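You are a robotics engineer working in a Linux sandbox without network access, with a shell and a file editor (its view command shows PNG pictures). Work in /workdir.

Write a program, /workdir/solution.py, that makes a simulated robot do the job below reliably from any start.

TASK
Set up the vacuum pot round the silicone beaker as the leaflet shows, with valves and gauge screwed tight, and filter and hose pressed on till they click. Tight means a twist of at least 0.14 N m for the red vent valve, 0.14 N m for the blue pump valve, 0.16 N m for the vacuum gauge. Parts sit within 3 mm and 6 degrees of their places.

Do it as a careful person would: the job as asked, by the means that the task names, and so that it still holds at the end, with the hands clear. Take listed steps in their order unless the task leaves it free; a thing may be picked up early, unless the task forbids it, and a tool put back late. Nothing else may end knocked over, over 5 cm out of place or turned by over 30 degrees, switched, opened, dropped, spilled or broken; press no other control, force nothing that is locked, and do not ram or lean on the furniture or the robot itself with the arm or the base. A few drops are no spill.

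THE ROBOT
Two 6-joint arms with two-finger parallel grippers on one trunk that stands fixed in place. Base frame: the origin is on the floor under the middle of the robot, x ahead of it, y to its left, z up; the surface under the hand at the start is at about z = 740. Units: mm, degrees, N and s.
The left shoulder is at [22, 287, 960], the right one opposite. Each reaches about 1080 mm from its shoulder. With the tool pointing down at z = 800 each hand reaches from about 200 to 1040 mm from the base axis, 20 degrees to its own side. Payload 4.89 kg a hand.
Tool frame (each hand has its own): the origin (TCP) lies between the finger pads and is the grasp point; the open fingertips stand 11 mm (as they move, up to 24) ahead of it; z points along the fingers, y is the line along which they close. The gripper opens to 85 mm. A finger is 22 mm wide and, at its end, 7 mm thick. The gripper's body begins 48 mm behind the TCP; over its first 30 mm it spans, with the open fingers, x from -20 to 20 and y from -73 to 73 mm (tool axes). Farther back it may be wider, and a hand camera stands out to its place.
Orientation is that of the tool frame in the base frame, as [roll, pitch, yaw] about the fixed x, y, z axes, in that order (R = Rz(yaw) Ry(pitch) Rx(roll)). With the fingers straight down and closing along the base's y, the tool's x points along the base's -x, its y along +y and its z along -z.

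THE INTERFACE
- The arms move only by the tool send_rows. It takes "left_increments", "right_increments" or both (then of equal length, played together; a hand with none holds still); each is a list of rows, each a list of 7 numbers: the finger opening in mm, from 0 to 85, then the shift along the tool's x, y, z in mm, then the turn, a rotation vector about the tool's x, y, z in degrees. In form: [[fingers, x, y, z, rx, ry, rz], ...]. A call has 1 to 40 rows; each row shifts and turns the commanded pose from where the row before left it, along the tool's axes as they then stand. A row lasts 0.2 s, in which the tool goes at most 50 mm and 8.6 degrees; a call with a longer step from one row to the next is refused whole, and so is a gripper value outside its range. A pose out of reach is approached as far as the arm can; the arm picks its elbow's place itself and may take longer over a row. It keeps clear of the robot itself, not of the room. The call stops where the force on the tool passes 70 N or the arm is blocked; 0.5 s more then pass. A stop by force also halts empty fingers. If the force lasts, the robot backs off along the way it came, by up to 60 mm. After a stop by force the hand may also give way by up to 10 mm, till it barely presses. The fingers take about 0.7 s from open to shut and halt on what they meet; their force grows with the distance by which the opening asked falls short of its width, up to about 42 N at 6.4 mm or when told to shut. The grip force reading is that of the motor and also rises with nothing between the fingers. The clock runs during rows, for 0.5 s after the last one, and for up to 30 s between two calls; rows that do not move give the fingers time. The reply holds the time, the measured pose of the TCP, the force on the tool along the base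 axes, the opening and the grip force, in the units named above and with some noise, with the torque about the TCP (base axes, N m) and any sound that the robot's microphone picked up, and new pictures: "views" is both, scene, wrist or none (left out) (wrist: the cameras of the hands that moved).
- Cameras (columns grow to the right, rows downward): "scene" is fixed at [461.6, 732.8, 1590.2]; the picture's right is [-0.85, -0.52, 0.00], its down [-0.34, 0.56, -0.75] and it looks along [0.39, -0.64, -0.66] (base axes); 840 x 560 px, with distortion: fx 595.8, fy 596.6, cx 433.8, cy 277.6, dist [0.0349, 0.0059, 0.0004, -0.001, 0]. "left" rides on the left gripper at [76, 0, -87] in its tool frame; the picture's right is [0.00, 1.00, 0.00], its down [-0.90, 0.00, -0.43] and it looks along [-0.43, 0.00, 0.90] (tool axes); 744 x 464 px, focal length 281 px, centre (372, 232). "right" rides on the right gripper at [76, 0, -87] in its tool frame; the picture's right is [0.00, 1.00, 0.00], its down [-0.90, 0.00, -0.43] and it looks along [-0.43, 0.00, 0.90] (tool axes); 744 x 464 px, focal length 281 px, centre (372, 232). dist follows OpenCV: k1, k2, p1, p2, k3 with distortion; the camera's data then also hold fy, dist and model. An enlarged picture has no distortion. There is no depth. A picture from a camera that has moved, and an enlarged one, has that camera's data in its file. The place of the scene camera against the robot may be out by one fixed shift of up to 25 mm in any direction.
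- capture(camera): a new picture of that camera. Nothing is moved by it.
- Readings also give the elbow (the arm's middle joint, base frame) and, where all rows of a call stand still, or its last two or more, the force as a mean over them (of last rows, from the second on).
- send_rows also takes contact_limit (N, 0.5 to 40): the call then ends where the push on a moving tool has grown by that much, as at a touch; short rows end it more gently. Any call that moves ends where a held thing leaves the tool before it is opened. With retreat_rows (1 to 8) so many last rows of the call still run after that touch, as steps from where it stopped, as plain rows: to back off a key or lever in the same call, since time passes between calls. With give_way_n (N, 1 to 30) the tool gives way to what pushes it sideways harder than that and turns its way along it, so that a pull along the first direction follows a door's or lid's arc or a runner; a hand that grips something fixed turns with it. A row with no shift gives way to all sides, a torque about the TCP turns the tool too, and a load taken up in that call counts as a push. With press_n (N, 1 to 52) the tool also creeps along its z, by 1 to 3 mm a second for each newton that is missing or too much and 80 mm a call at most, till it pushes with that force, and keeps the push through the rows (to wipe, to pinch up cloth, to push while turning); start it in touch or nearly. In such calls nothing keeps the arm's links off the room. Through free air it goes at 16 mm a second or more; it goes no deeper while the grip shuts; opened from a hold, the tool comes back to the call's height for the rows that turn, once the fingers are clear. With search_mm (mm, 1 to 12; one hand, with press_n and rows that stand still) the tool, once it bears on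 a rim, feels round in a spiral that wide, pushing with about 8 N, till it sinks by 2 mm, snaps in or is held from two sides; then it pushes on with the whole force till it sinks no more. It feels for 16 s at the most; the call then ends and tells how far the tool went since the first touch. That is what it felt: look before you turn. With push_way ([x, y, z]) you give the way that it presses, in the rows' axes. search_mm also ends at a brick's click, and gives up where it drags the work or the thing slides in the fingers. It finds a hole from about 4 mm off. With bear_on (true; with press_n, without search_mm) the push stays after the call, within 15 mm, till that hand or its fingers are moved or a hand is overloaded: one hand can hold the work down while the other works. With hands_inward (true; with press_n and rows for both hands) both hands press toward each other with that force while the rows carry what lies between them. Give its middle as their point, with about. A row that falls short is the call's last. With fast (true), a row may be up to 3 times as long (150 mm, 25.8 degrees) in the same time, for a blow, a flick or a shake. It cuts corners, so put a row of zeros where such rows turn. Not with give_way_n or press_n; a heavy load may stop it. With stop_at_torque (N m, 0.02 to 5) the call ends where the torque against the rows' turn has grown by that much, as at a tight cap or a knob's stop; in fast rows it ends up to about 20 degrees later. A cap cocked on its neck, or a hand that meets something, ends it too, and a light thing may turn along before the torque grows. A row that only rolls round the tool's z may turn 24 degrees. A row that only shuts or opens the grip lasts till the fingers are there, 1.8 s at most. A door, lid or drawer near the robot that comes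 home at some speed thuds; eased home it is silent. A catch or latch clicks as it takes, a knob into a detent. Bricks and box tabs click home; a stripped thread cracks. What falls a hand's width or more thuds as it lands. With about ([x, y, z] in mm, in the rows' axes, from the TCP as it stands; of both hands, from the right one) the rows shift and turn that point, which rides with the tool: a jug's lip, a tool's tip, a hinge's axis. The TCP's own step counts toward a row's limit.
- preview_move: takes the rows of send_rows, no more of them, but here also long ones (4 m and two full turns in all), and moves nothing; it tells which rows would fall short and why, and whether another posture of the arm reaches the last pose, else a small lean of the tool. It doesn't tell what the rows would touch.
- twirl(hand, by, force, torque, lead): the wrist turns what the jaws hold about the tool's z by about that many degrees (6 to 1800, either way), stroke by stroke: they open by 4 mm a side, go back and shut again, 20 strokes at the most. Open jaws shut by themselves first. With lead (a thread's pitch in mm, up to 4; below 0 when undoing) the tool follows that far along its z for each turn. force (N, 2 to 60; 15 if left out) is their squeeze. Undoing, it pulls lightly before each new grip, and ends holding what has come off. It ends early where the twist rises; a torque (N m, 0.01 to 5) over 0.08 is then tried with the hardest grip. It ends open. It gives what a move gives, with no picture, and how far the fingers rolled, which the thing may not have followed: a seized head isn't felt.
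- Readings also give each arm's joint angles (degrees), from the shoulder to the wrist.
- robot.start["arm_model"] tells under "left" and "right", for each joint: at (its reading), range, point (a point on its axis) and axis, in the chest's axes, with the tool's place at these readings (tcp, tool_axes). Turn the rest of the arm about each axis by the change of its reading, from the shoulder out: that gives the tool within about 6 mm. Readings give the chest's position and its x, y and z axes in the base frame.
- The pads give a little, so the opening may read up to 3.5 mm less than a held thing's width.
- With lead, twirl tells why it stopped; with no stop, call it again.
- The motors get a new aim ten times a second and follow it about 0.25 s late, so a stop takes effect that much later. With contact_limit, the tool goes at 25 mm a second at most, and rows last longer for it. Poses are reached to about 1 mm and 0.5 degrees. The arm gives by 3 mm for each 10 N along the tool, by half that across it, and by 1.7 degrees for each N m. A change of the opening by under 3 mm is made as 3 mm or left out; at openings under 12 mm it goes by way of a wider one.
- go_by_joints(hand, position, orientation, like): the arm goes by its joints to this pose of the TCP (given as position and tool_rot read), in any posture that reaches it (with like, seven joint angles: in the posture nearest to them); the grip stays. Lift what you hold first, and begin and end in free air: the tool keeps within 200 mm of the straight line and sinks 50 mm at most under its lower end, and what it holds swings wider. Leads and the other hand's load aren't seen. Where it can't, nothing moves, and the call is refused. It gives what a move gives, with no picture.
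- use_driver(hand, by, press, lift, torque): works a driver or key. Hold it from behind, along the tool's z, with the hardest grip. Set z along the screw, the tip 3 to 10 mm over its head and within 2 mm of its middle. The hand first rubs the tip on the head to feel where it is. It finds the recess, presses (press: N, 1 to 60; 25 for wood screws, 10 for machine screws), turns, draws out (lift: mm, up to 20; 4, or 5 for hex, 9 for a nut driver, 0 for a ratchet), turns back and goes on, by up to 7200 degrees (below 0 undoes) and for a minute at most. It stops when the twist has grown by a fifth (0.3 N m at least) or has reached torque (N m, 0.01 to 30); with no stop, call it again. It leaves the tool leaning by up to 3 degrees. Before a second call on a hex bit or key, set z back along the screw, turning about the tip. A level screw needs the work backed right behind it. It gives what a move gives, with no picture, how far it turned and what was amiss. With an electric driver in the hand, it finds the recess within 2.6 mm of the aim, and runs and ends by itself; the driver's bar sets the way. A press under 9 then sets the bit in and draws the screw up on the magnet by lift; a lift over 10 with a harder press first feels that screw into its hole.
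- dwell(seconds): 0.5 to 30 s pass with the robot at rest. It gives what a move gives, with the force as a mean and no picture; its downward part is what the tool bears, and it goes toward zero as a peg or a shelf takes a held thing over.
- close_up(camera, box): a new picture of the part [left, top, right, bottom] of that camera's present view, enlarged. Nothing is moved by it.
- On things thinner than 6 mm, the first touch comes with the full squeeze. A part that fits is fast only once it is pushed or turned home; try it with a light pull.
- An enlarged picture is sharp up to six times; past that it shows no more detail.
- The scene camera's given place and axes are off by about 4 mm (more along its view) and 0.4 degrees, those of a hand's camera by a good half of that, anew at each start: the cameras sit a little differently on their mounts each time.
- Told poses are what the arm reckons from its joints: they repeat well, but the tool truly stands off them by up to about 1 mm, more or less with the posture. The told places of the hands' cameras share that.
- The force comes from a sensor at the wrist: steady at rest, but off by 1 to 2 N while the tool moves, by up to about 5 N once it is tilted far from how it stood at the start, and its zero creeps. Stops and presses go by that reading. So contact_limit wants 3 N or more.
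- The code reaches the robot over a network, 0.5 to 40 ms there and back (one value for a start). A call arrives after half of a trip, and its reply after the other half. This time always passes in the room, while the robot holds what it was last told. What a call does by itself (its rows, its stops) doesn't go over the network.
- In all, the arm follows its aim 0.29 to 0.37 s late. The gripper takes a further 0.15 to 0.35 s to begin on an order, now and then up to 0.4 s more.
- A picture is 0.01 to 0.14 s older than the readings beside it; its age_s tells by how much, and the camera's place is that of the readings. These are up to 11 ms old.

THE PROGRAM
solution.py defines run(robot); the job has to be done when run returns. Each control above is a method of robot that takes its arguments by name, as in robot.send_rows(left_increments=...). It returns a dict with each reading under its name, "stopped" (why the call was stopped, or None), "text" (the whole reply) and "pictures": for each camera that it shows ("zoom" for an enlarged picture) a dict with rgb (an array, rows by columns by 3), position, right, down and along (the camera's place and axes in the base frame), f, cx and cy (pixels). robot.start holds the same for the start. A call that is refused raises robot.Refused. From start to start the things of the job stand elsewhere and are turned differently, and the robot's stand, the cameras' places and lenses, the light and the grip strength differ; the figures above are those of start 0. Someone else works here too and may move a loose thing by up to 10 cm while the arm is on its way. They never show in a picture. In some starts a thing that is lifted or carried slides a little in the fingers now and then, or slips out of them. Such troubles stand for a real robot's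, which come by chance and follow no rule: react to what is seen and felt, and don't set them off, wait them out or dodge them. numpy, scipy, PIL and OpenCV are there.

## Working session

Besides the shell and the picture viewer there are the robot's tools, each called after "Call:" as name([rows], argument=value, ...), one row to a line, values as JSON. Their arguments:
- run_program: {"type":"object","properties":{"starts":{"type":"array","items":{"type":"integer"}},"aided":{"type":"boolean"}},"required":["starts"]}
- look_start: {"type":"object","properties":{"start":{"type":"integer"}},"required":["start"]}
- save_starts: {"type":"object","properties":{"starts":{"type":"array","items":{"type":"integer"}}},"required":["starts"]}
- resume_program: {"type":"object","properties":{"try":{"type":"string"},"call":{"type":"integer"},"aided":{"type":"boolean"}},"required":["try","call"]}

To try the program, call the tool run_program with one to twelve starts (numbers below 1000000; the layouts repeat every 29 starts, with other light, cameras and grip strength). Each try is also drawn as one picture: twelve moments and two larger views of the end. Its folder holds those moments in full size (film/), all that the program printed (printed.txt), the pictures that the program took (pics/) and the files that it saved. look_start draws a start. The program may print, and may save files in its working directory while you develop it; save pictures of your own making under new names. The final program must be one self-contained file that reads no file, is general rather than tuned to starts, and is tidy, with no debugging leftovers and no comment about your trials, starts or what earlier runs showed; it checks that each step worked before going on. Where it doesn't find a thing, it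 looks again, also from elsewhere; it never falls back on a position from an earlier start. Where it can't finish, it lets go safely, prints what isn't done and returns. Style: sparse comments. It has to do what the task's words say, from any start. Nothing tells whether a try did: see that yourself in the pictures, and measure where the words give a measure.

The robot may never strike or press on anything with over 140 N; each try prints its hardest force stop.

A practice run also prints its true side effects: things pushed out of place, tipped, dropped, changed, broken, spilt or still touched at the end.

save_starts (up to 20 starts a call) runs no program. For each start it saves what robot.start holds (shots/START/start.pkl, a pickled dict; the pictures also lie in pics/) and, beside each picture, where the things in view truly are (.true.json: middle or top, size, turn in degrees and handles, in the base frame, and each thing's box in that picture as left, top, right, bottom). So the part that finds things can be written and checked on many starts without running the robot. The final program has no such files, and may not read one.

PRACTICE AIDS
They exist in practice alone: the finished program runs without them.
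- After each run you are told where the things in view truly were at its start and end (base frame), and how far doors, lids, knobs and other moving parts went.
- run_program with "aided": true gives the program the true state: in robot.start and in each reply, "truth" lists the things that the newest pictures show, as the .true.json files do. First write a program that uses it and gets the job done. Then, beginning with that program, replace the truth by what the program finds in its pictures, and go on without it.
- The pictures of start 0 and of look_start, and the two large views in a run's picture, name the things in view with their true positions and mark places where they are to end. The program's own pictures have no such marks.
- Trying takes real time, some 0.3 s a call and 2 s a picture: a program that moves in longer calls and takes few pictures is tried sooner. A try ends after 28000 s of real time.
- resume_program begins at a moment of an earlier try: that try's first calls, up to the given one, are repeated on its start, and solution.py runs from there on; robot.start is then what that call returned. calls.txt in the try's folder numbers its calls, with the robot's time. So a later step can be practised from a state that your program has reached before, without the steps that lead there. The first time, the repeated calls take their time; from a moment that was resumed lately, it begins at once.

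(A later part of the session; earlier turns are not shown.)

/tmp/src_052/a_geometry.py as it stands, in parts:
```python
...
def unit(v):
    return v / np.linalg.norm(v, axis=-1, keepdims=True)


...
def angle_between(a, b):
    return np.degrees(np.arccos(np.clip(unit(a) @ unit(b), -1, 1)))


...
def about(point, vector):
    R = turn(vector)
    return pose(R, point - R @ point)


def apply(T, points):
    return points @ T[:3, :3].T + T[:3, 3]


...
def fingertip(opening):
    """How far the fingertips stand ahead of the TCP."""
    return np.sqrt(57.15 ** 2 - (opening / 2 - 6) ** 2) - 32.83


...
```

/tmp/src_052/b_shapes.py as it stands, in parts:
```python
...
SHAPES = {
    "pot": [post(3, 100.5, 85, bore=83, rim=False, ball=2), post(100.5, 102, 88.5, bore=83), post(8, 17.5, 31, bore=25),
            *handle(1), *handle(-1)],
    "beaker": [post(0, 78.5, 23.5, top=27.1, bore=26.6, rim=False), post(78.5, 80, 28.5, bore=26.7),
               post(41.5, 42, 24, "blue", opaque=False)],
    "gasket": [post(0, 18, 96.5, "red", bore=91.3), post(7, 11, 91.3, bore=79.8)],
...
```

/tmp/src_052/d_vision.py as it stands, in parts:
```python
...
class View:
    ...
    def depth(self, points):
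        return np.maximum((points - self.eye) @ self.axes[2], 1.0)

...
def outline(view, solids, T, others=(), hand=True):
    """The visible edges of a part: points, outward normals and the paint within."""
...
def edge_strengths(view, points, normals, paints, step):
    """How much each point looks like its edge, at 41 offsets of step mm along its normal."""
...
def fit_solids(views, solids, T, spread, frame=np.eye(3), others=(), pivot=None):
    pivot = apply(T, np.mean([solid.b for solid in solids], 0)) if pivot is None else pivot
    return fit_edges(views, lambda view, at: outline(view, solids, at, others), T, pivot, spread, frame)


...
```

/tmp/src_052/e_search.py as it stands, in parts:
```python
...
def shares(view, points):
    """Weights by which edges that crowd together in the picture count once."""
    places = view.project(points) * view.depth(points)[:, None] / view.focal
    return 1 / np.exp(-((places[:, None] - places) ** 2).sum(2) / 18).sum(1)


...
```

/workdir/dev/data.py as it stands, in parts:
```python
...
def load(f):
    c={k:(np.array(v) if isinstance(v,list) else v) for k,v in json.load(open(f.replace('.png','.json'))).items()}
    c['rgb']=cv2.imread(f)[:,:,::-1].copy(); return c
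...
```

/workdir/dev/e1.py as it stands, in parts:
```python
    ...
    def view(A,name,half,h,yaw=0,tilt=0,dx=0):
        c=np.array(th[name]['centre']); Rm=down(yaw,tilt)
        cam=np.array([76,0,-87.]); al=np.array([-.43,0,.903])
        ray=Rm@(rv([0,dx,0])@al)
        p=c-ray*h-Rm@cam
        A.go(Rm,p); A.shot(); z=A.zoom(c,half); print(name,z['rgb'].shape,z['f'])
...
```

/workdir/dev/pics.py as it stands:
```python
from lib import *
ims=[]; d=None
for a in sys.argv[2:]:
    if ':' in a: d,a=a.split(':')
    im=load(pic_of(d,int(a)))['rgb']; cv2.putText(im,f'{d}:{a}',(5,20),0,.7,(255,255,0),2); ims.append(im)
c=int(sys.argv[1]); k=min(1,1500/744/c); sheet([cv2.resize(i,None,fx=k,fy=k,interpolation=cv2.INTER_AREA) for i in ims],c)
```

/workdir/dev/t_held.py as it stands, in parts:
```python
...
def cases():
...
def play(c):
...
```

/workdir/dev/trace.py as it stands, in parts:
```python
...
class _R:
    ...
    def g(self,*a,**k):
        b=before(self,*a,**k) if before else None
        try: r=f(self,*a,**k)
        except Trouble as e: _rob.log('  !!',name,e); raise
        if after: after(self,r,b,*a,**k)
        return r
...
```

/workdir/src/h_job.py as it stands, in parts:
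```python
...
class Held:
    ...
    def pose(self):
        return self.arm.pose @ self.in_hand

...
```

View /workdir/v/b.png

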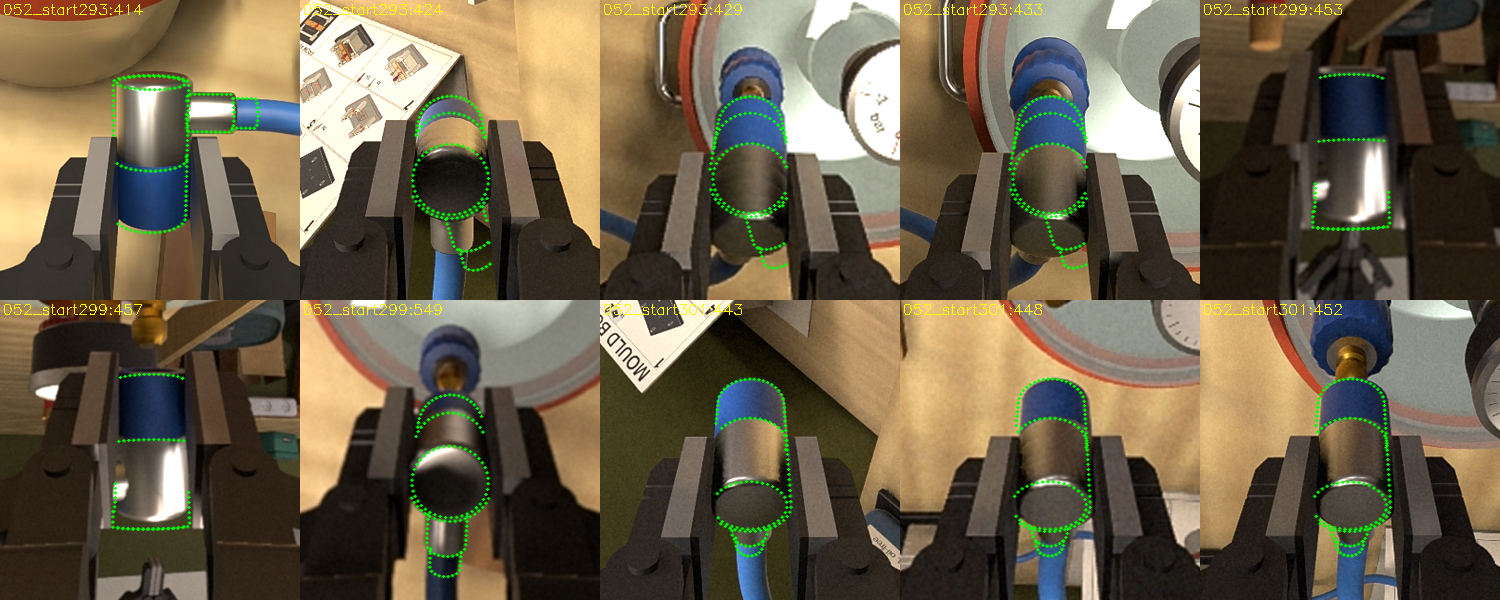

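```bash
cd /workdir; export OMP_NUM_THREADS=1; cat > dev/t_sw2.py <<'EOF'
import t_held,lib
from t_held import *
def job(c):
    rec=[]
    def fit(self, view, T):
        tool, axis = self.arm.pose, T[:3, 2]
        across, pivot = tool[:3, 1], apply(tool, (fingertip(self.hold.width) - 7) * Z)
        sight = unit(pivot - view.eye)
        along = unit(np.cross(across, axis)) if abs(across @ axis) < 0.7 else tool[:3, 0]
        along = unit(np.cross(across, sight if abs(sight @ axis) > 0.79 else along))
        frame = np.c_[along, across, np.cross(along, across)]
        def fitted(T, play):
            return fit_solids([view], SHAPES['coupler'], T, [play, 0.5, 0.2, 0.5, 0.4 * play, 0.5], frame, pivot=pivot)
        r=_f(self,view,T)
        sw=[fitted(fitted(about(pivot, a * across) @ T, 3).pose, 1.2) for a in range(-48,49,8)]
        rec.append((r.score,angle_between(r.pose[:3,2],Z),[(f.score,angle_between(f.pose[:3,2],Z)) for f in sw],view))
        return r
    _f=lib.Held.fit; lib.Held.fit=fit
    try: out=play(c)
    finally: lib.Held.fit=_f
    rec=rec[-len(c['steps']):]; L=[]
    for (n,a),r in zip(c['steps'],rec):
        if a[9]<60 and r[1]<45:
            b=int(np.argmax([s for s,_ in r[2]]))
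            L.append('%s %d true %2.0f | base %.2f t%2.0f | best %+.2f t%2.0f | %s'%(c['d'],n,a[9],r[0],r[1],r[2][b][0]-r[0],r[2][b][1],' '.join('%2.0f'%(100*s) for s,_ in r[2])))
    return L
from multiprocessing import Pool
with Pool(2) as p:
    for L in p.map(job,[c for c in cases() if c['name']=='coupler']):
        for l in L: print(l)
EOF
time python dev/t_sw2.py > /tmp/sw.txt; wc -l /tmp/sw.txt; awk '$4>=8 || $11>0.03' /tmp/sw.txt
```

```text
101 /tmp/sw.txt
045_start180 589 true  0 | base 0.59 t 0 | best +0.02 t16 | 36 34 33 55 51 58 58 58 60 54 43 45 37
045_start180 593 true  0 | base 0.64 t 0 | best +0.04 t24 | 42 42 38 67 56 58 64 62 63 43 44 44 29
045_start182 848 true  6 | base 0.55 t 0 | best +0.21 t31 | 42 45 50 48 54 54 55 58 62 69 76 40 43
045_start182 852 true  6 | base 0.54 t 0 | best +0.09 t16 | 43 40 47 50 54 57 54 60 63 50 43 42 44
046_start130 429 true  0 | base 0.74 t 0 | best +0.00 t 1 | 37 40 33 41 47 62 74 63 46 58 48 53 50
046_start130 433 true  1 | base 0.76 t 0 | best +0.00 t 0 | 38 41 36 39 42 59 76 64 49 57 51 54 50
046_start131 384 true  2 | base 0.64 t 0 | best +0.00 t 0 | 49 45 49 56 60 62 64 57 52 52 50 45 47
046_start131 388 true  2 | base 0.65 t 0 | best +0.00 t 1 | 39 43 47 54 57 62 65 58 45 55 48 46 41
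046_start132 384 true  1 | base 0.63 t 0 | best +0.03 t15 | 55 56 59 57 59 60 63 63 66 47 41 43 48
046_start132 388 true  0 | base 0.63 t 0 | best +0.02 t15 | 47 40 58 57 59 57 63 62 65 60 40 46 43
046_start133 434 true 11 | base 0.60 t 0 | best +0.04 t24 | 42 53 57 64 62 59 60 56 49 46 46 50 48
046_start133 438 true 11 | base 0.58 t 0 | best +0.08 t25 | 38 41 38 65 63 59 58 56 47 45 47 50 48
046_start133 536 true  8 | base 0.67 t 0 | best +0.00 t24 | 43 47 59 67 65 65 67 57 53 48 45 45 45
046_start136 504 true  2 | base 0.63 t 0 | best -0.00 t 0 | 35 36 38 41 42 54 63 58 53 47 47 53 47
046_start136 508 true  2 | base 0.65 t 0 | best -0.00 t 1 | 38 40 43 43 46 57 65 57 52 45 49 52 49
046_start137 429 true  0 | base 0.64 t 0 | best -0.00 t 0 | 49 46 45 54 58 60 64 59 46 49 48 45 47
046_start137 433 true  0 | base 0.63 t 0 | best -0.00 t 0 | 40 40 44 49 55 60 63 58 47 48 49 46 45
046_start139 407 true  1 | base 0.75 t 1 | best +0.04 t 8 | 60 64 55 51 56 76 75 79 69 60 58 54 33
046_start139 411 true  2 | base 0.87 t 1 | best +0.02 t 8 | 63 62 56 52 65 79 87 89 80 62 60 59 34
047_start135 403 true  5 | base 0.53 t 0 | best +0.03 t 1 | 46 47 47 44 43 39 56 49 40 37 36 42 35
047_start135 407 true  5 | base 0.53 t 1 | best +0.06 t 7 | 48 52 43 40 39 42 52 59 49 49 54 49 50
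048_start215 597 true  1 | base 0.65 t 1 | best -0.03 t15 | 51 53 55 54 62 59 58 59 62 48 43 44 44
048_start215 601 true  1 | base 0.64 t 1 | best +0.02 t16 | 57 61 59 63 65 65 65 61 67 53 49 49 48
048_start217 471 true  8 | base 0.62 t 5 | best +0.01 t 8 | 37 41 38 36 38 36 44 63 46 39 38 42 36
048_start217 475 true  7 | base 0.63 t 5 | best +0.01 t 6 | 51 57 50 46 39 47 63 56 48 45 43 34 35
048_start220 434 true  1 | base 0.63 t 2 | best -0.00 t 2 | 42 34 33 35 42 57 62 45 38 39 31 40 32
048_start220 438 true  0 | base 0.76 t 2 | best +0.00 t 2 | 43 38 37 39 44 54 76 58 45 45 42 40 38
048_start222 451 true  2 | base 0.64 t 1 | best -0.08 t 1 | 45 43 48 37 38 43 56 43 41 47 35 44 37
048_start222 455 true  2 | base 0.68 t 0 | best -0.00 t 1 | 43 47 46 48 45 51 67 56 44 45 45 39 39
048_start224 420 true 44 | base 0.50 t36 | best +0.11 t28 | 38 43 48 45 50 61 51 54 43 51 37 40 39
048_start225 453 true  5 | base 0.57 t 0 | best +0.04 t15 | 40 42 42 43 61 60 57 59 45 44 45 45 41
048_start225 457 true  5 | base 0.54 t 0 | best +0.08 t16 | 43 41 40 42 62 55 54 57 45 42 45 36 34
048_start227 413 true  0 | base 0.62 t 0 | best +0.00 t 0 | 32 42 48 53 55 58 62 54 40 49 43 43 47
048_start227 417 true  0 | base 0.63 t 1 | best +0.00 t 1 | 32 43 50 55 56 59 63 58 43 49 47 45 44
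048_start228 564 true  0 | base 0.65 t 0 | best +0.01 t 7 | 43 41 54 59 61 66 65 62 66 59 56 45 45
048_start228 568 true  0 | base 0.66 t 0 | best +0.03 t16 | 46 46 55 68 69 65 66 63 67 44 43 44 29
048_start229 442 true  0 | base 0.64 t 0 | best +0.03 t15 | 40 52 52 63 57 59 63 65 67 55 45 40 40
048_start229 446 true  0 | base 0.66 t 0 | best +0.01 t16 | 48 46 47 61 61 59 65 66 67 45 44 40 42
048_start230 440 true  2 | base 0.58 t 0 | best -0.00 t 0 | 41 44 47 41 41 44 58 46 48 32 31 41 43
048_start230 444 true  2 | base 0.64 t 0 | best +0.00 t 0 | 45 42 47 46 47 49 64 52 44 43 45 42 43
048_start231 492 true  1 | base 0.62 t 1 | best +0.00 t 1 | 47 40 43 52 52 55 62 56 46 43 47 43 45
048_start231 496 true  1 | base 0.61 t 0 | best -0.00 t 0 | 41 40 43 52 54 57 61 55 47 45 50 47 46
049_start244 553 true  1 | base 0.65 t 0 | best -0.10 t16 | 44 47 47 48 55 52 52 53 52 46 42 44 46
049_start244 557 true  1 | base 0.62 t 0 | best +0.08 t16 | 56 56 57 63 70 67 64 58 67 51 48 46 48
049_start245 407 true  1 | base 0.53 t 1 | best +0.04 t 8 | 42 45 37 50 52 57 53 57 47 42 42 44 46
049_start245 411 true  1 | base 0.54 t 1 | best +0.05 t16 | 46 41 40 39 54 53 54 55 59 48 45 43 51
049_start246 412 true  0 | base 0.61 t 0 | best +0.02 t 1 | 50 38 40 38 43 56 63 46 41 34 36 36 31
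049_start246 416 true  0 | base 0.74 t 1 | best -0.00 t 1 | 46 39 39 38 44 54 74 52 47 46 43 40 37
049_start247 422 true  1 | base 0.65 t 0 | best -0.00 t 0 | 47 45 44 55 59 63 65 59 54 55 47 46 53
049_start247 426 true  1 | base 0.69 t 0 | best -0.00 t 0 | 45 45 52 55 58 66 69 61 55 55 52 50 50
049_start249 446 true  0 | base 0.59 t 1 | best -0.05 t 1 | 38 50 53 39 40 45 55 44 44 44 44 44 34
049_start249 450 true  1 | base 0.65 t 0 | best -0.00 t 0 | 43 42 46 44 45 53 65 51 44 45 49 40 31
049_start250 498 true  0 | base 0.60 t 0 | best -0.06 t24 | 40 39 43 45 49 50 53 49 43 53 47 45 47
049_start250 502 true  0 | base 0.66 t 0 | best -0.00 t 0 | 37 38 45 49 54 62 65 59 46 49 50 49 49
049_start253 547 true 54 | base 0.68 t10 | best +0.00 t 5 | 43 51 38 36 40 42 44 44 46 55 63 68 43
049_start253 618 true 38 | base 0.80 t35 | best -0.02 t39 | 39 48 42 40 41 41 41 39 48 54 74 78 63
049_start253 625 true  4 | base 0.67 t 1 | best +0.00 t 0 | 41 40 39 51 45 53 67 56 47 40 38 31 29
049_start253 692 true  1 | base 0.68 t 0 | best +0.00 t 0 | 30 35 42 47 50 55 68 54 50 47 44 40 40
049_start253 696 true  1 | base 0.64 t 0 | best +0.00 t 0 | 34 39 44 50 53 60 64 56 45 48 45 43 40
049_start253 761 true  8 | base 0.56 t 0 | best +0.04 t 8 | 39 41 41 43 51 60 57 54 56 53 48 42 40
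049_start253 765 true  8 | base 0.59 t 0 | best -0.00 t 0 | 40 42 43 44 51 59 59 56 55 51 47 44 42
049_start253 849 true  7 | base 0.62 t 0 | best +0.04 t 8 | 40 42 44 47 53 66 61 63 62 56 52 45 41
049_start253 853 true  7 | base 0.64 t 0 | best +0.03 t 8 | 40 44 45 48 54 68 65 66 65 57 40 39 39
049_start254 423 true  6 | base 0.43 t 0 | best +0.14 t48 | 39 44 44 44 51 52 43 41 46 42 50 56 57
049_start254 427 true  9 | base 0.40 t 0 | best +0.13 t 9 | 40 44 46 47 50 54 41 38 45 42 49 50 49
049_start254 498 true  9 | base 0.51 t 0 | best +0.06 t 8 | 48 43 47 48 54 57 51 49 47 49 50 54 45
049_start254 502 true  9 | base 0.50 t 1 | best +0.05 t 8 | 42 41 42 47 49 55 50 48 45 50 49 52 44
049_start255 432 true  1 | base 0.61 t 0 | best +0.00 t 0 | 33 38 41 43 50 54 61 54 48 48 43 42 46
049_start255 436 true  1 | base 0.67 t 0 | best -0.00 t 0 | 42 46 46 52 57 61 67 55 48 48 43 43 48
049_start258 442 true  6 | base 0.48 t 1 | best +0.03 t 7 | 45 47 48 48 50 50 41 41 45 41 41 45 42
049_start258 446 true  6 | base 0.58 t 1 | best -0.05 t33 | 48 48 53 51 49 50 47 39 45 37 38 49 46
049_start274 442 true  2 | base 0.55 t 0 | best -0.00 t 0 | 41 45 44 43 46 53 55 49 48 49 47 50 47
049_start274 446 true 10 | base 0.53 t 1 | best -0.00 t 8 | 38 38 41 41 46 52 50 46 47 49 47 44 48
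049_start283 460 true  4 | base 0.47 t 0 | best +0.03 t 8 | 37 37 36 37 38 36 47 50 47 41 37 47 45
049_start283 464 true 19 | base 0.54 t15 | best -0.05 t 7 | 34 35 34 37 38 46 45 49 39 42 45 44 46
049_start283 732 true 16 | base 0.62 t 3 | best +0.03 t 8 | 40 40 40 41 43 45 55 65 39 44 47 52 40
049_start283 736 true 16 | base 0.56 t 3 | best +0.07 t10 | 38 37 41 41 45 47 61 63 63 44 54 59 50
052_start290 413 true  0 | base 0.55 t 1 | best +0.13 t15 | 43 45 54 58 64 57 55 62 69 49 48 46 47
052_start290 417 true  1 | base 0.56 t 0 | best +0.05 t15 | 47 46 53 59 57 57 56 56 61 49 43 37 45
052_start291 426 true  0 | base 0.65 t 0 | best +0.00 t 0 | 45 45 47 63 60 60 65 64 56 51 45 41 38
052_start291 430 true  0 | base 0.64 t 0 | best +0.01 t24 | 46 49 49 64 61 62 63 63 56 55 49 44 43
052_start292 444 true  1 | base 0.61 t 0 | best +0.00 t 0 | 49 47 50 55 54 57 61 57 49 47 46 45 45
052_start292 448 true  0 | base 0.63 t 0 | best -0.00 t 0 | 41 41 45 51 52 58 63 57 51 47 52 49 47
052_start293 429 true 33 | base 0.51 t 3 | best +0.08 t33 | 42 39 40 47 41 35 35 38 41 47 60 52 45
052_start293 433 true 30 | base 0.54 t 0 | best +0.08 t40 | 39 41 43 52 39 44 54 44 47 50 52 62 54
052_start294 419 true  2 | base 0.54 t 1 | best +0.01 t 8 | 44 42 53 52 50 55 54 44 47 42 45 43 43
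052_start294 423 true  2 | base 0.54 t 1 | best +0.05 t25 | 50 47 50 59 56 53 54 53 49 44 43 41 37
052_start296 454 true  2 | base 0.67 t 0 | best -0.00 t 1 | 60 61 58 57 60 59 67 61 65 58 47 47 41
052_start296 458 true  1 | base 0.68 t 1 | best -0.02 t16 | 56 64 66 58 63 60 65 59 66 59 47 47 35
052_start297 385 true  0 | base 0.69 t 0 | best +0.05 t 8 | 52 52 51 51 47 67 69 74 59 57 54 51 30
052_start297 389 true  0 | base 0.74 t 0 | best +0.04 t 8 | 58 54 50 48 53 73 73 77 67 56 58 53 33
052_start298 625 true  1 | base 0.67 t 0 | best +0.00 t 0 | 43 40 41 44 49 59 68 61 54 46 45 45 45
052_start298 629 true  1 | base 0.72 t 1 | best +0.00 t 1 | 45 42 42 48 53 61 72 63 56 48 43 46 44
052_start299 453 true 17 | base 0.51 t 0 | best +0.15 t 8 | 53 47 46 46 41 45 49 66 55 44 35 33 34
052_start299 457 true 17 | base 0.51 t 0 | best +0.10 t16 | 58 49 46 45 41 42 50 58 61 45 40 45 33
052_start299 549 true  2 | base 0.58 t 0 | best +0.00 t 0 | 45 44 44 52 56 57 58 51 48 48 45 47 43
052_start299 553 true  2 | base 0.59 t 0 | best -0.00 t 0 | 43 43 45 49 57 58 59 55 49 46 50 52 51
052_start300 424 true  1 | base 0.60 t 1 | best -0.00 t 1 | 49 56 56 54 58 60 60 58 54 47 45 45 44
052_start300 428 true  3 | base 0.58 t 0 | best +0.00 t 8 | 45 50 50 47 51 58 58 48 53 46 48 53 54
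052_start301 448 true  2 | base 0.64 t 0 | best +0.02 t 2 | 49 39 39 46 43 50 65 45 39 34 35 28 29
052_start301 452 true  2 | base 0.72 t 1 | best -0.00 t 1 | 43 37 39 43 43 52 72 47 45 39 42 42 38
real	1m52.712s
user	3m37.479s
sys	0m1.641s
```

```bash
cd /workdir; export OMP_NUM_THREADS=1; cat > dev/t_sw3.py <<'EOF'
import t_held,lib
from t_held import *
def job(c):
    rec=[]
    def fit(self, view, T):
        tool, axis = self.arm.pose, T[:3, 2]
        across, pivot = tool[:3, 1], apply(tool, (fingertip(self.hold.width) - 7) * Z)
        sight = unit(pivot - view.eye)
        along = unit(np.cross(across, axis)) if abs(across @ axis) < 0.7 else tool[:3, 0]
        along = unit(np.cross(across, sight if abs(sight @ axis) > 0.79 else along))
        frame = np.c_[along, across, np.cross(along, across)]
        def fitted(T, play):
            return fit_solids([view], SHAPES['coupler'], T, [play, 0.5, 0.2, 0.5, 0.4 * play, 0.5], frame, pivot=pivot)
        def info(f):
            p,n,pa=outline(view,SHAPES['coupler'],f.pose)
            st=max(0.3,0.6*view.depth(pivot)/view.focal)
            return dict(score=f.score,tilt=angle_between(f.pose[:3,2],Z),s=edge_strengths(view,p,n,pa,st)[:,19:22].max(1),s0=edge_strengths(view,p,n,np.full(len(p),''),st)[:,19:22].max(1),pa=pa,loc=apply(np.linalg.inv(f.pose),p),w=shares(view,p),pose=f.pose,T=T,sight=angle_between(sight,-axis))
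        r=_f(self,view,T)
        rec.append([info(r)]+[info(fitted(fitted(about(pivot, a * across) @ T, 3).pose, 1.2)) for a in range(-48,49,8)])
        return r
    _f=lib.Held.fit; lib.Held.fit=fit
    try: out=play(c)
    finally: lib.Held.fit=_f
    return [(c['d'],n,a[9],r) for (n,a),r in zip(c['steps'],rec[-len(c['steps']):]) if a[9]<60 and r[0]['tilt']<45]
from multiprocessing import Pool
with Pool(2) as p: pickle.dump([x for L in p.map(job,[c for c in cases() if c['name']=='coupler']) for x in L],open('/tmp/sw3.pkl','wb'))
EOF
python dev/t_sw3.py; cat > /tmp/ev.py <<'EOF'
import pickle,numpy as np
D=pickle.load(open('/tmp/sw3.pkl','rb'))
ramp=lambda v,a,b:np.clip((v-a)/(b-a),0,1)
fs={'mean':lambda i:i['score'],'sum':lambda i:i['s'].sum(),'sq':lambda i:(i['s']**2).sum(),'s-.3':lambda i:(i['s']-.3).sum(),'s-.4':lambda i:(i['s']-.4).sum(),'w-.3':lambda i:(i['w']*(i['s']-.3)).sum(),'w-.2':lambda i:(i['w']*(i['s']-.2)).sum(),'wramp':lambda i:(i['w']*(ramp(i['s'],.2,.7)-.3)).sum(),
'0-.3':lambda i:(i['s0']-.3).sum(),'0-.4':lambda i:(i['s0']-.4).sum(),'w0-.35':lambda i:(i['w']*(i['s0']-.35)).sum(),'min-.3':lambda i:(np.minimum(i['s'],.7)-.35).sum()}
for k,f in fs.items():
    G=[]
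    for d,n,t,r in D:
        v=np.array([f(i) for i in r]); b=v.argmax(); G.append((v[b]/v[0]-1,abs(r[0]['tilt']-t),abs(r[b]['tilt']-t),d[-3:],n))
    bad=sorted([g for g in G if g[2]>g[1]+5],reverse=True); good=sorted([g for g in G if g[2]<g[1]-5],reverse=True)
    print(k,'| good',' '.join('%.2f(%s:%d %d)'%(g[0],g[3],g[4],g[1]-g[2]) for g in good[:8]),'\n     | bad',' '.join('%.2f(%s:%d)'%(g[0],g[3],g[4]) for g in bad[:6]))
EOF
python /tmp/ev.py
```

```text
numpy/_core/fromnumeric.py:3860: RuntimeWarning: Mean of empty slice.
  return _methods._mean(a, axis=axis, dtype=dtype,
numpy/_core/_methods.py:144: RuntimeWarning: invalid value encountered in scalar divide
  ret = ret.dtype.type(ret / rcount)
multiprocessing.pool.RemoteTraceback: 
"""
Traceback (most recent call last):
  File "/workdir/dev/t_sw3.py", line 22, in job
    try: out=play(c)
             ~~~~^^^
  File "/workdir/dev/t_held.py", line 42, in play
    try: j.see_held(v)
         ~~~~~~~~~~^^^
  File "/workdir/src/h_job.py", line 232, in see_held
    fit = held.fit(view, before)
  File "/workdir/dev/t_held.py", line 41, in <lambda>
    h.fit=lambda *k,**kw:(sc.append(f(*k,**kw)),sc[-1])[1]
                                    ~^^^^^^^^^
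  File "/workdir/dev/t_sw3.py", line 19, in fit
    rec.append([info(r)]+[info(fitted(fitted(about(pivot, a * across) @ T, 3).pose, 1.2)) for a in range(-48,49,8)])
                ~~~~^^^
  File "/workdir/dev/t_sw3.py", line 17, in info
    return dict(score=f.score,tilt=angle_between(f.pose[:3,2],Z),s=edge_strengths(view,p,n,pa,st)[:,19:22].max(1),s0=edge_strengths(view,p,n,np.full(len(p),''),st)[:,19:22].max(1),pa=pa,loc=apply(np.linalg.inv(f.pose),p),w=shares(view,p),pose=f.pose,T=T,sight=angle_between(sight,-axis))
                                                                   ~~~~~~~~~~~~~~^^^^^^^^^^^^^^^^
  File "/workdir/src/d_vision.py", line 148, in edge_strengths
    strip = view.colours(view.project(points)[:, None] + offsets, max(0.5, 0.5 * np.median(scale)))
  File "/workdir/src/d_vision.py", line 86, in colours
    return cv2.remap(self.blurred[level], u, v, cv2.INTER_LINEAR, borderMode=cv2.BORDER_REPLICATE)
           ~~~~~~~~~^^^^^^^^^^^^^^^^^^^^^^^^^^^^^^^^^^^^^^^^^^^^^^^^^^^^^^^^^^^^^^^^^^^^^^^^^^^^^^
cv2.error: OpenCV(4.12.0) /io/opencv/modules/imgproc/src/imgwarp.cpp:1703: error: (-215:Assertion failed) !_map1.empty() in function 'remap'

"""

The above exception was the direct cause of the following exception:

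Traceback (most recent call last):
  File "/workdir/dev/t_sw3.py", line 26, in <module>
    with Pool(2) as p: pickle.dump([x for L in p.map(job,[c for c in cases() if c['name']=='coupler']) for x in L],open('/tmp/sw3.pkl','wb'))
                                               ~~~~~^^^^^^^^^^^^^^^^^^^^^^^^^^^^^^^^^^^^^^^^^^^^^^^^^^
cv2.error: OpenCV(4.12.0) /io/opencv/modules/imgproc/src/imgwarp.cpp:1703: error: (-215:Assertion failed) !_map1.empty() in function 'remap'

Traceback (most recent call last):
  File "/tmp/ev.py", line 2, in <module>
    D=pickle.load(open('/tmp/sw3.pkl','rb'))
                  ~~~~^^^^^^^^^^^^^^^^^^^^^
FileNotFoundError: [Errno 2] No such file or directory: '/tmp/sw3.pkl'
```

```bash
cd /workdir; export OMP_NUM_THREADS=1; sed -n '/^\[575/,/^\[690/p' runs/052_start293/trace.txt | grep -v put_on | cut -c1-200; python - <<'EOF'
import pickle
print([m['call'] for m in pickle.load(open('runs/052_start293/views.pkl','rb')) if 455<m['call']<650])
EOF
```

```text
[575 1042]   locate 0.51 0.49 0.26 0.19 0.23 0.31 0.30 0.32 0.37 0.37 0.39 0.35 0.37 0.38 by [0.4 1.2 0.1] coupler [ 790.    25.9 1041.2] yaw 54 tilt 0.0 TRUE [743.0, 128.0] 873.0 y-115.0 t67
[577 1042] PLAN coupler  right 2.9 w 18.7 34 pick lean 15 tw -126 hi place lean 15 tw -135 hi yaw 45
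[590 1053]   !! locate the coupler has moved
[590 1053]   !! take the coupler has moved
[605 1065]   locate 0.50 0.50 0.41 0.48 0.50 0.19 0.18 0.20 0.21 0.19 0.18 0.19 0.18 0.17 0.41 0.42 0.42 0.44 0.36 0.35 0.27 0.23 0.25 0.16 0.16 0.16 by [ 0.1  1.  -0.1] coupler [736.9 130.1 886.8] ya
[607 1065] PLAN coupler SHUNT [757.  195.1 886.8] left 25.9 w 35.3 51.3 pick lean 45 tw 119 lo place lean 45 tw 164 lo yaw -16
[617 1096]   !! locate the coupler has moved
[617 1096]   !! take the coupler has moved
[629 1105]   !! locate the coupler has moved
[642 1111]   locate 0.49 0.49 0.42 0.47 0.48 0.21 0.19 0.18 0.20 0.19 0.20 0.19 0.18 0.18 0.41 0.42 0.42 0.34 0.36 0.36 0.27 0.23 0.25 0.15 0.21 0.17 by [-0.6  0.7 -0.1] coupler [737.  130.1 886.8] ya
[644 1111] PLAN coupler SHUNT [757.  195.1 887.1] left 26.1 w 35.3 51.3 pick lean 45 tw 119 lo place lean 45 tw 164 lo yaw -16
[654 1140]   !! locate the coupler has moved
[654 1140]   !! take the coupler has moved
[666 1149]   !! locate the coupler has moved
[680 1156]   locate 0.46 0.47 0.32 0.48 0.49 0.16 0.23 0.18 0.18 0.19 0.19 0.19 0.22 0.22 0.20 0.18 0.19 0.40 0.42 0.42 0.27 0.25 0.25 0.25 0.28 0.26 0.16 0.21 0.18 by [ 0.3 -0.8  0. ] coupler [742.  
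[682 1156] PLAN coupler SHUNT [757.5 194.9 886.8] left 27.9 w 35.3 51.3 pick lean 45 tw 120 lo place lean 45 tw 165 lo yaw -15
[692 1191]   !! locate the coupler has moved
[692 1191]   !! take the coupler has moved
[704 1201]   !! locate the coupler has moved
[716 1208]   locate 0.51 0.50 0.32 0.48 0.48 0.20 0.19 0.20 0.21 0.19 0.20 0.18 0.18 0.18 0.41 0.42 0.43 0.24 0.25 0.25 0.14 0.15 0.17 by [0.9 0.  0. ] coupler [742.5 133.  886.8] yaw 29 tilt 90.0 TRU
[718 1208] PLAN coupler SHUNT [757.  195.1 886.8] left 27.4 w 35.3 51.3 pick lean 45 tw 119 lo place lean 45 tw 164 lo yaw -16
[728 1239]   !! locate the coupler has moved
[728 1239]   !! take the coupler has moved
[741 1249]   !! locate the coupler has moved
[753 1256]   locate 0.49 0.50 0.42 0.47 0.49 0.20 0.18 0.18 0.15 0.18 0.16 0.41 0.43 0.43 0.27 0.24 0.25 0.17 0.18 0.17 0.25 0.28 0.26 by [-0.1  0.2 -0. ] coupler [736.8 130.2 886.9] yaw 29 tilt 90.4 
[755 1256] PLAN coupler SHUNT [757.  195.1 887. ] left 26.0 w 35.3 51.3 pick lean 45 tw 119 lo place lean 45 tw 164 lo yaw -16
[765 1280]   !! locate the coupler has moved
[765 1280]   !! take the coupler has moved
[777 1290]   !! locate the coupler has moved
[789 1295]   locate 0.49 0.49 0.36 0.48 0.48 0.21 0.20 0.18 0.20 0.17 0.19 0.41 0.43 0.43 0.24 0.25 0.25 0.46 0.40 0.38 0.17 0.21 0.18 by [1.1 0.8 0. ] coupler [742.7 133.4 886.9] yaw 28 tilt 90.2 TRU
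[791 1295] PLAN coupler SHUNT [757.  195.1 886.9] left 28.0 w 35.3 51.3 pick lean 45 tw 118 lo place lean 45 tw 163 lo yaw -17
[801 1319]   !! locate the coupler has moved
[801 1319]   !! take the coupler has moved
[813 1328]   !! locate the coupler has moved
[826 1334]   locate 0.49 0.50 0.41 0.48 0.50 0.20 0.18 0.21 0.21 0.19 0.17 0.18 0.19 0.18 0.41 0.42 0.42 0.24 0.25 0.26 0.29 0.29 0.31 0.21 0.27 0.25 by [-0.2  0.4 -0.1] coupler [736.8 130.  886.8] ya
[828 1334] PLAN coupler SHUNT [757.  195.1 887.1] left 26.0 w 35.3 51.3 pick lean 45 tw 119 lo place lean 45 tw 164 lo yaw -16
[838 1362]   !! locate the coupler has moved
[838 1362]   !! take the coupler has moved
[849 1372]   !! locate the coupler has moved
[862 1377]   locate 0.46 0.46 0.38 0.48 0.49 0.20 0.20 0.19 0.19 0.23 0.19 0.17 0.21 0.22 0.42 0.43 0.44 0.24 0.22 0.26 0.46 0.40 0.36 0.14 0.20 0.18 by [ 0.5 -0.6  0. ] coupler [741.9 132.5 886.8] ya
[864 1377] PLAN coupler SHUNT [757.5 194.9 886.8] left 29.2 w 35.3 51.3 pick lean 30 tw 120 lo place lean 30 tw 165 lo yaw -15
[870 1410]   !! locate the coupler has moved
[870 1410]   !! take the coupler has moved
[883 1417]   !! locate the coupler has moved
[896 1425]   locate 0.48 0.47 0.31 0.47 0.49 0.19 0.22 0.19 0.18 0.19 0.19 0.19 0.18 0.22 0.41 0.43 0.42 0.23 0.23 0.24 0.18 0.22 0.18 0.16 0.16 0.13 by [ 0.2 -0.5  0. ] coupler [741.9 132.5 886.8] ya
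[898 1425] PLAN coupler SHUNT [757.5 194.9 886.8] left 27.8 w 35.3 51.3 pick lean 30 tw 120 lo place lean 30 tw 165 lo yaw -15
[913 1451]   !! locate the coupler has moved
[913 1451]   !! take the coupler has moved
[913 1451]   !! mount the coupler has moved
[915 1463] END cpu 383
[460, 461, 462, 463, 464, 465, 466, 467, 468, 469, 470, 471, 472, 473, 474, 475, 476, 481, 482, 483, 484, 485, 486, 487, 488, 489, 490, 495, 496, 497, 498, 507, 508, 509, 510, 511, 512, 513, 514, 515, 516, 517, 518, 519, 520, 521, 522, 527, 528, 529, 530, 531, 532, 533, 534, 535, 536, 541, 542, 543, 544, 545, 554, 559, 560, 561, 562, 563, 564, 565, 566, 569, 570, 571, 572, 573, 574, 575, 576, 577, 582, 583, 584, 585, 586, 587, 588, 589, 590, 595, 596, 597, 598, 599, 600, 601, 602, 603, 604, 605, 606, 607, 610, 611, 612, 613, 614, 615, 616, 617, 620, 621, 622, 623, 624, 625, 626, 627, 628, 629, 632, 633, 634, 635, 636, 637, 638, 639, 640, 641, 642, 643, 644, 647, 648, 649]
```

```bash
cd /workdir; export OMP_NUM_THREADS=1; rm -f v/a.png; python dev/pics.py 3 052_start293:481 488 554 595 605 606 610 617 620
```

```text
(no output)
```

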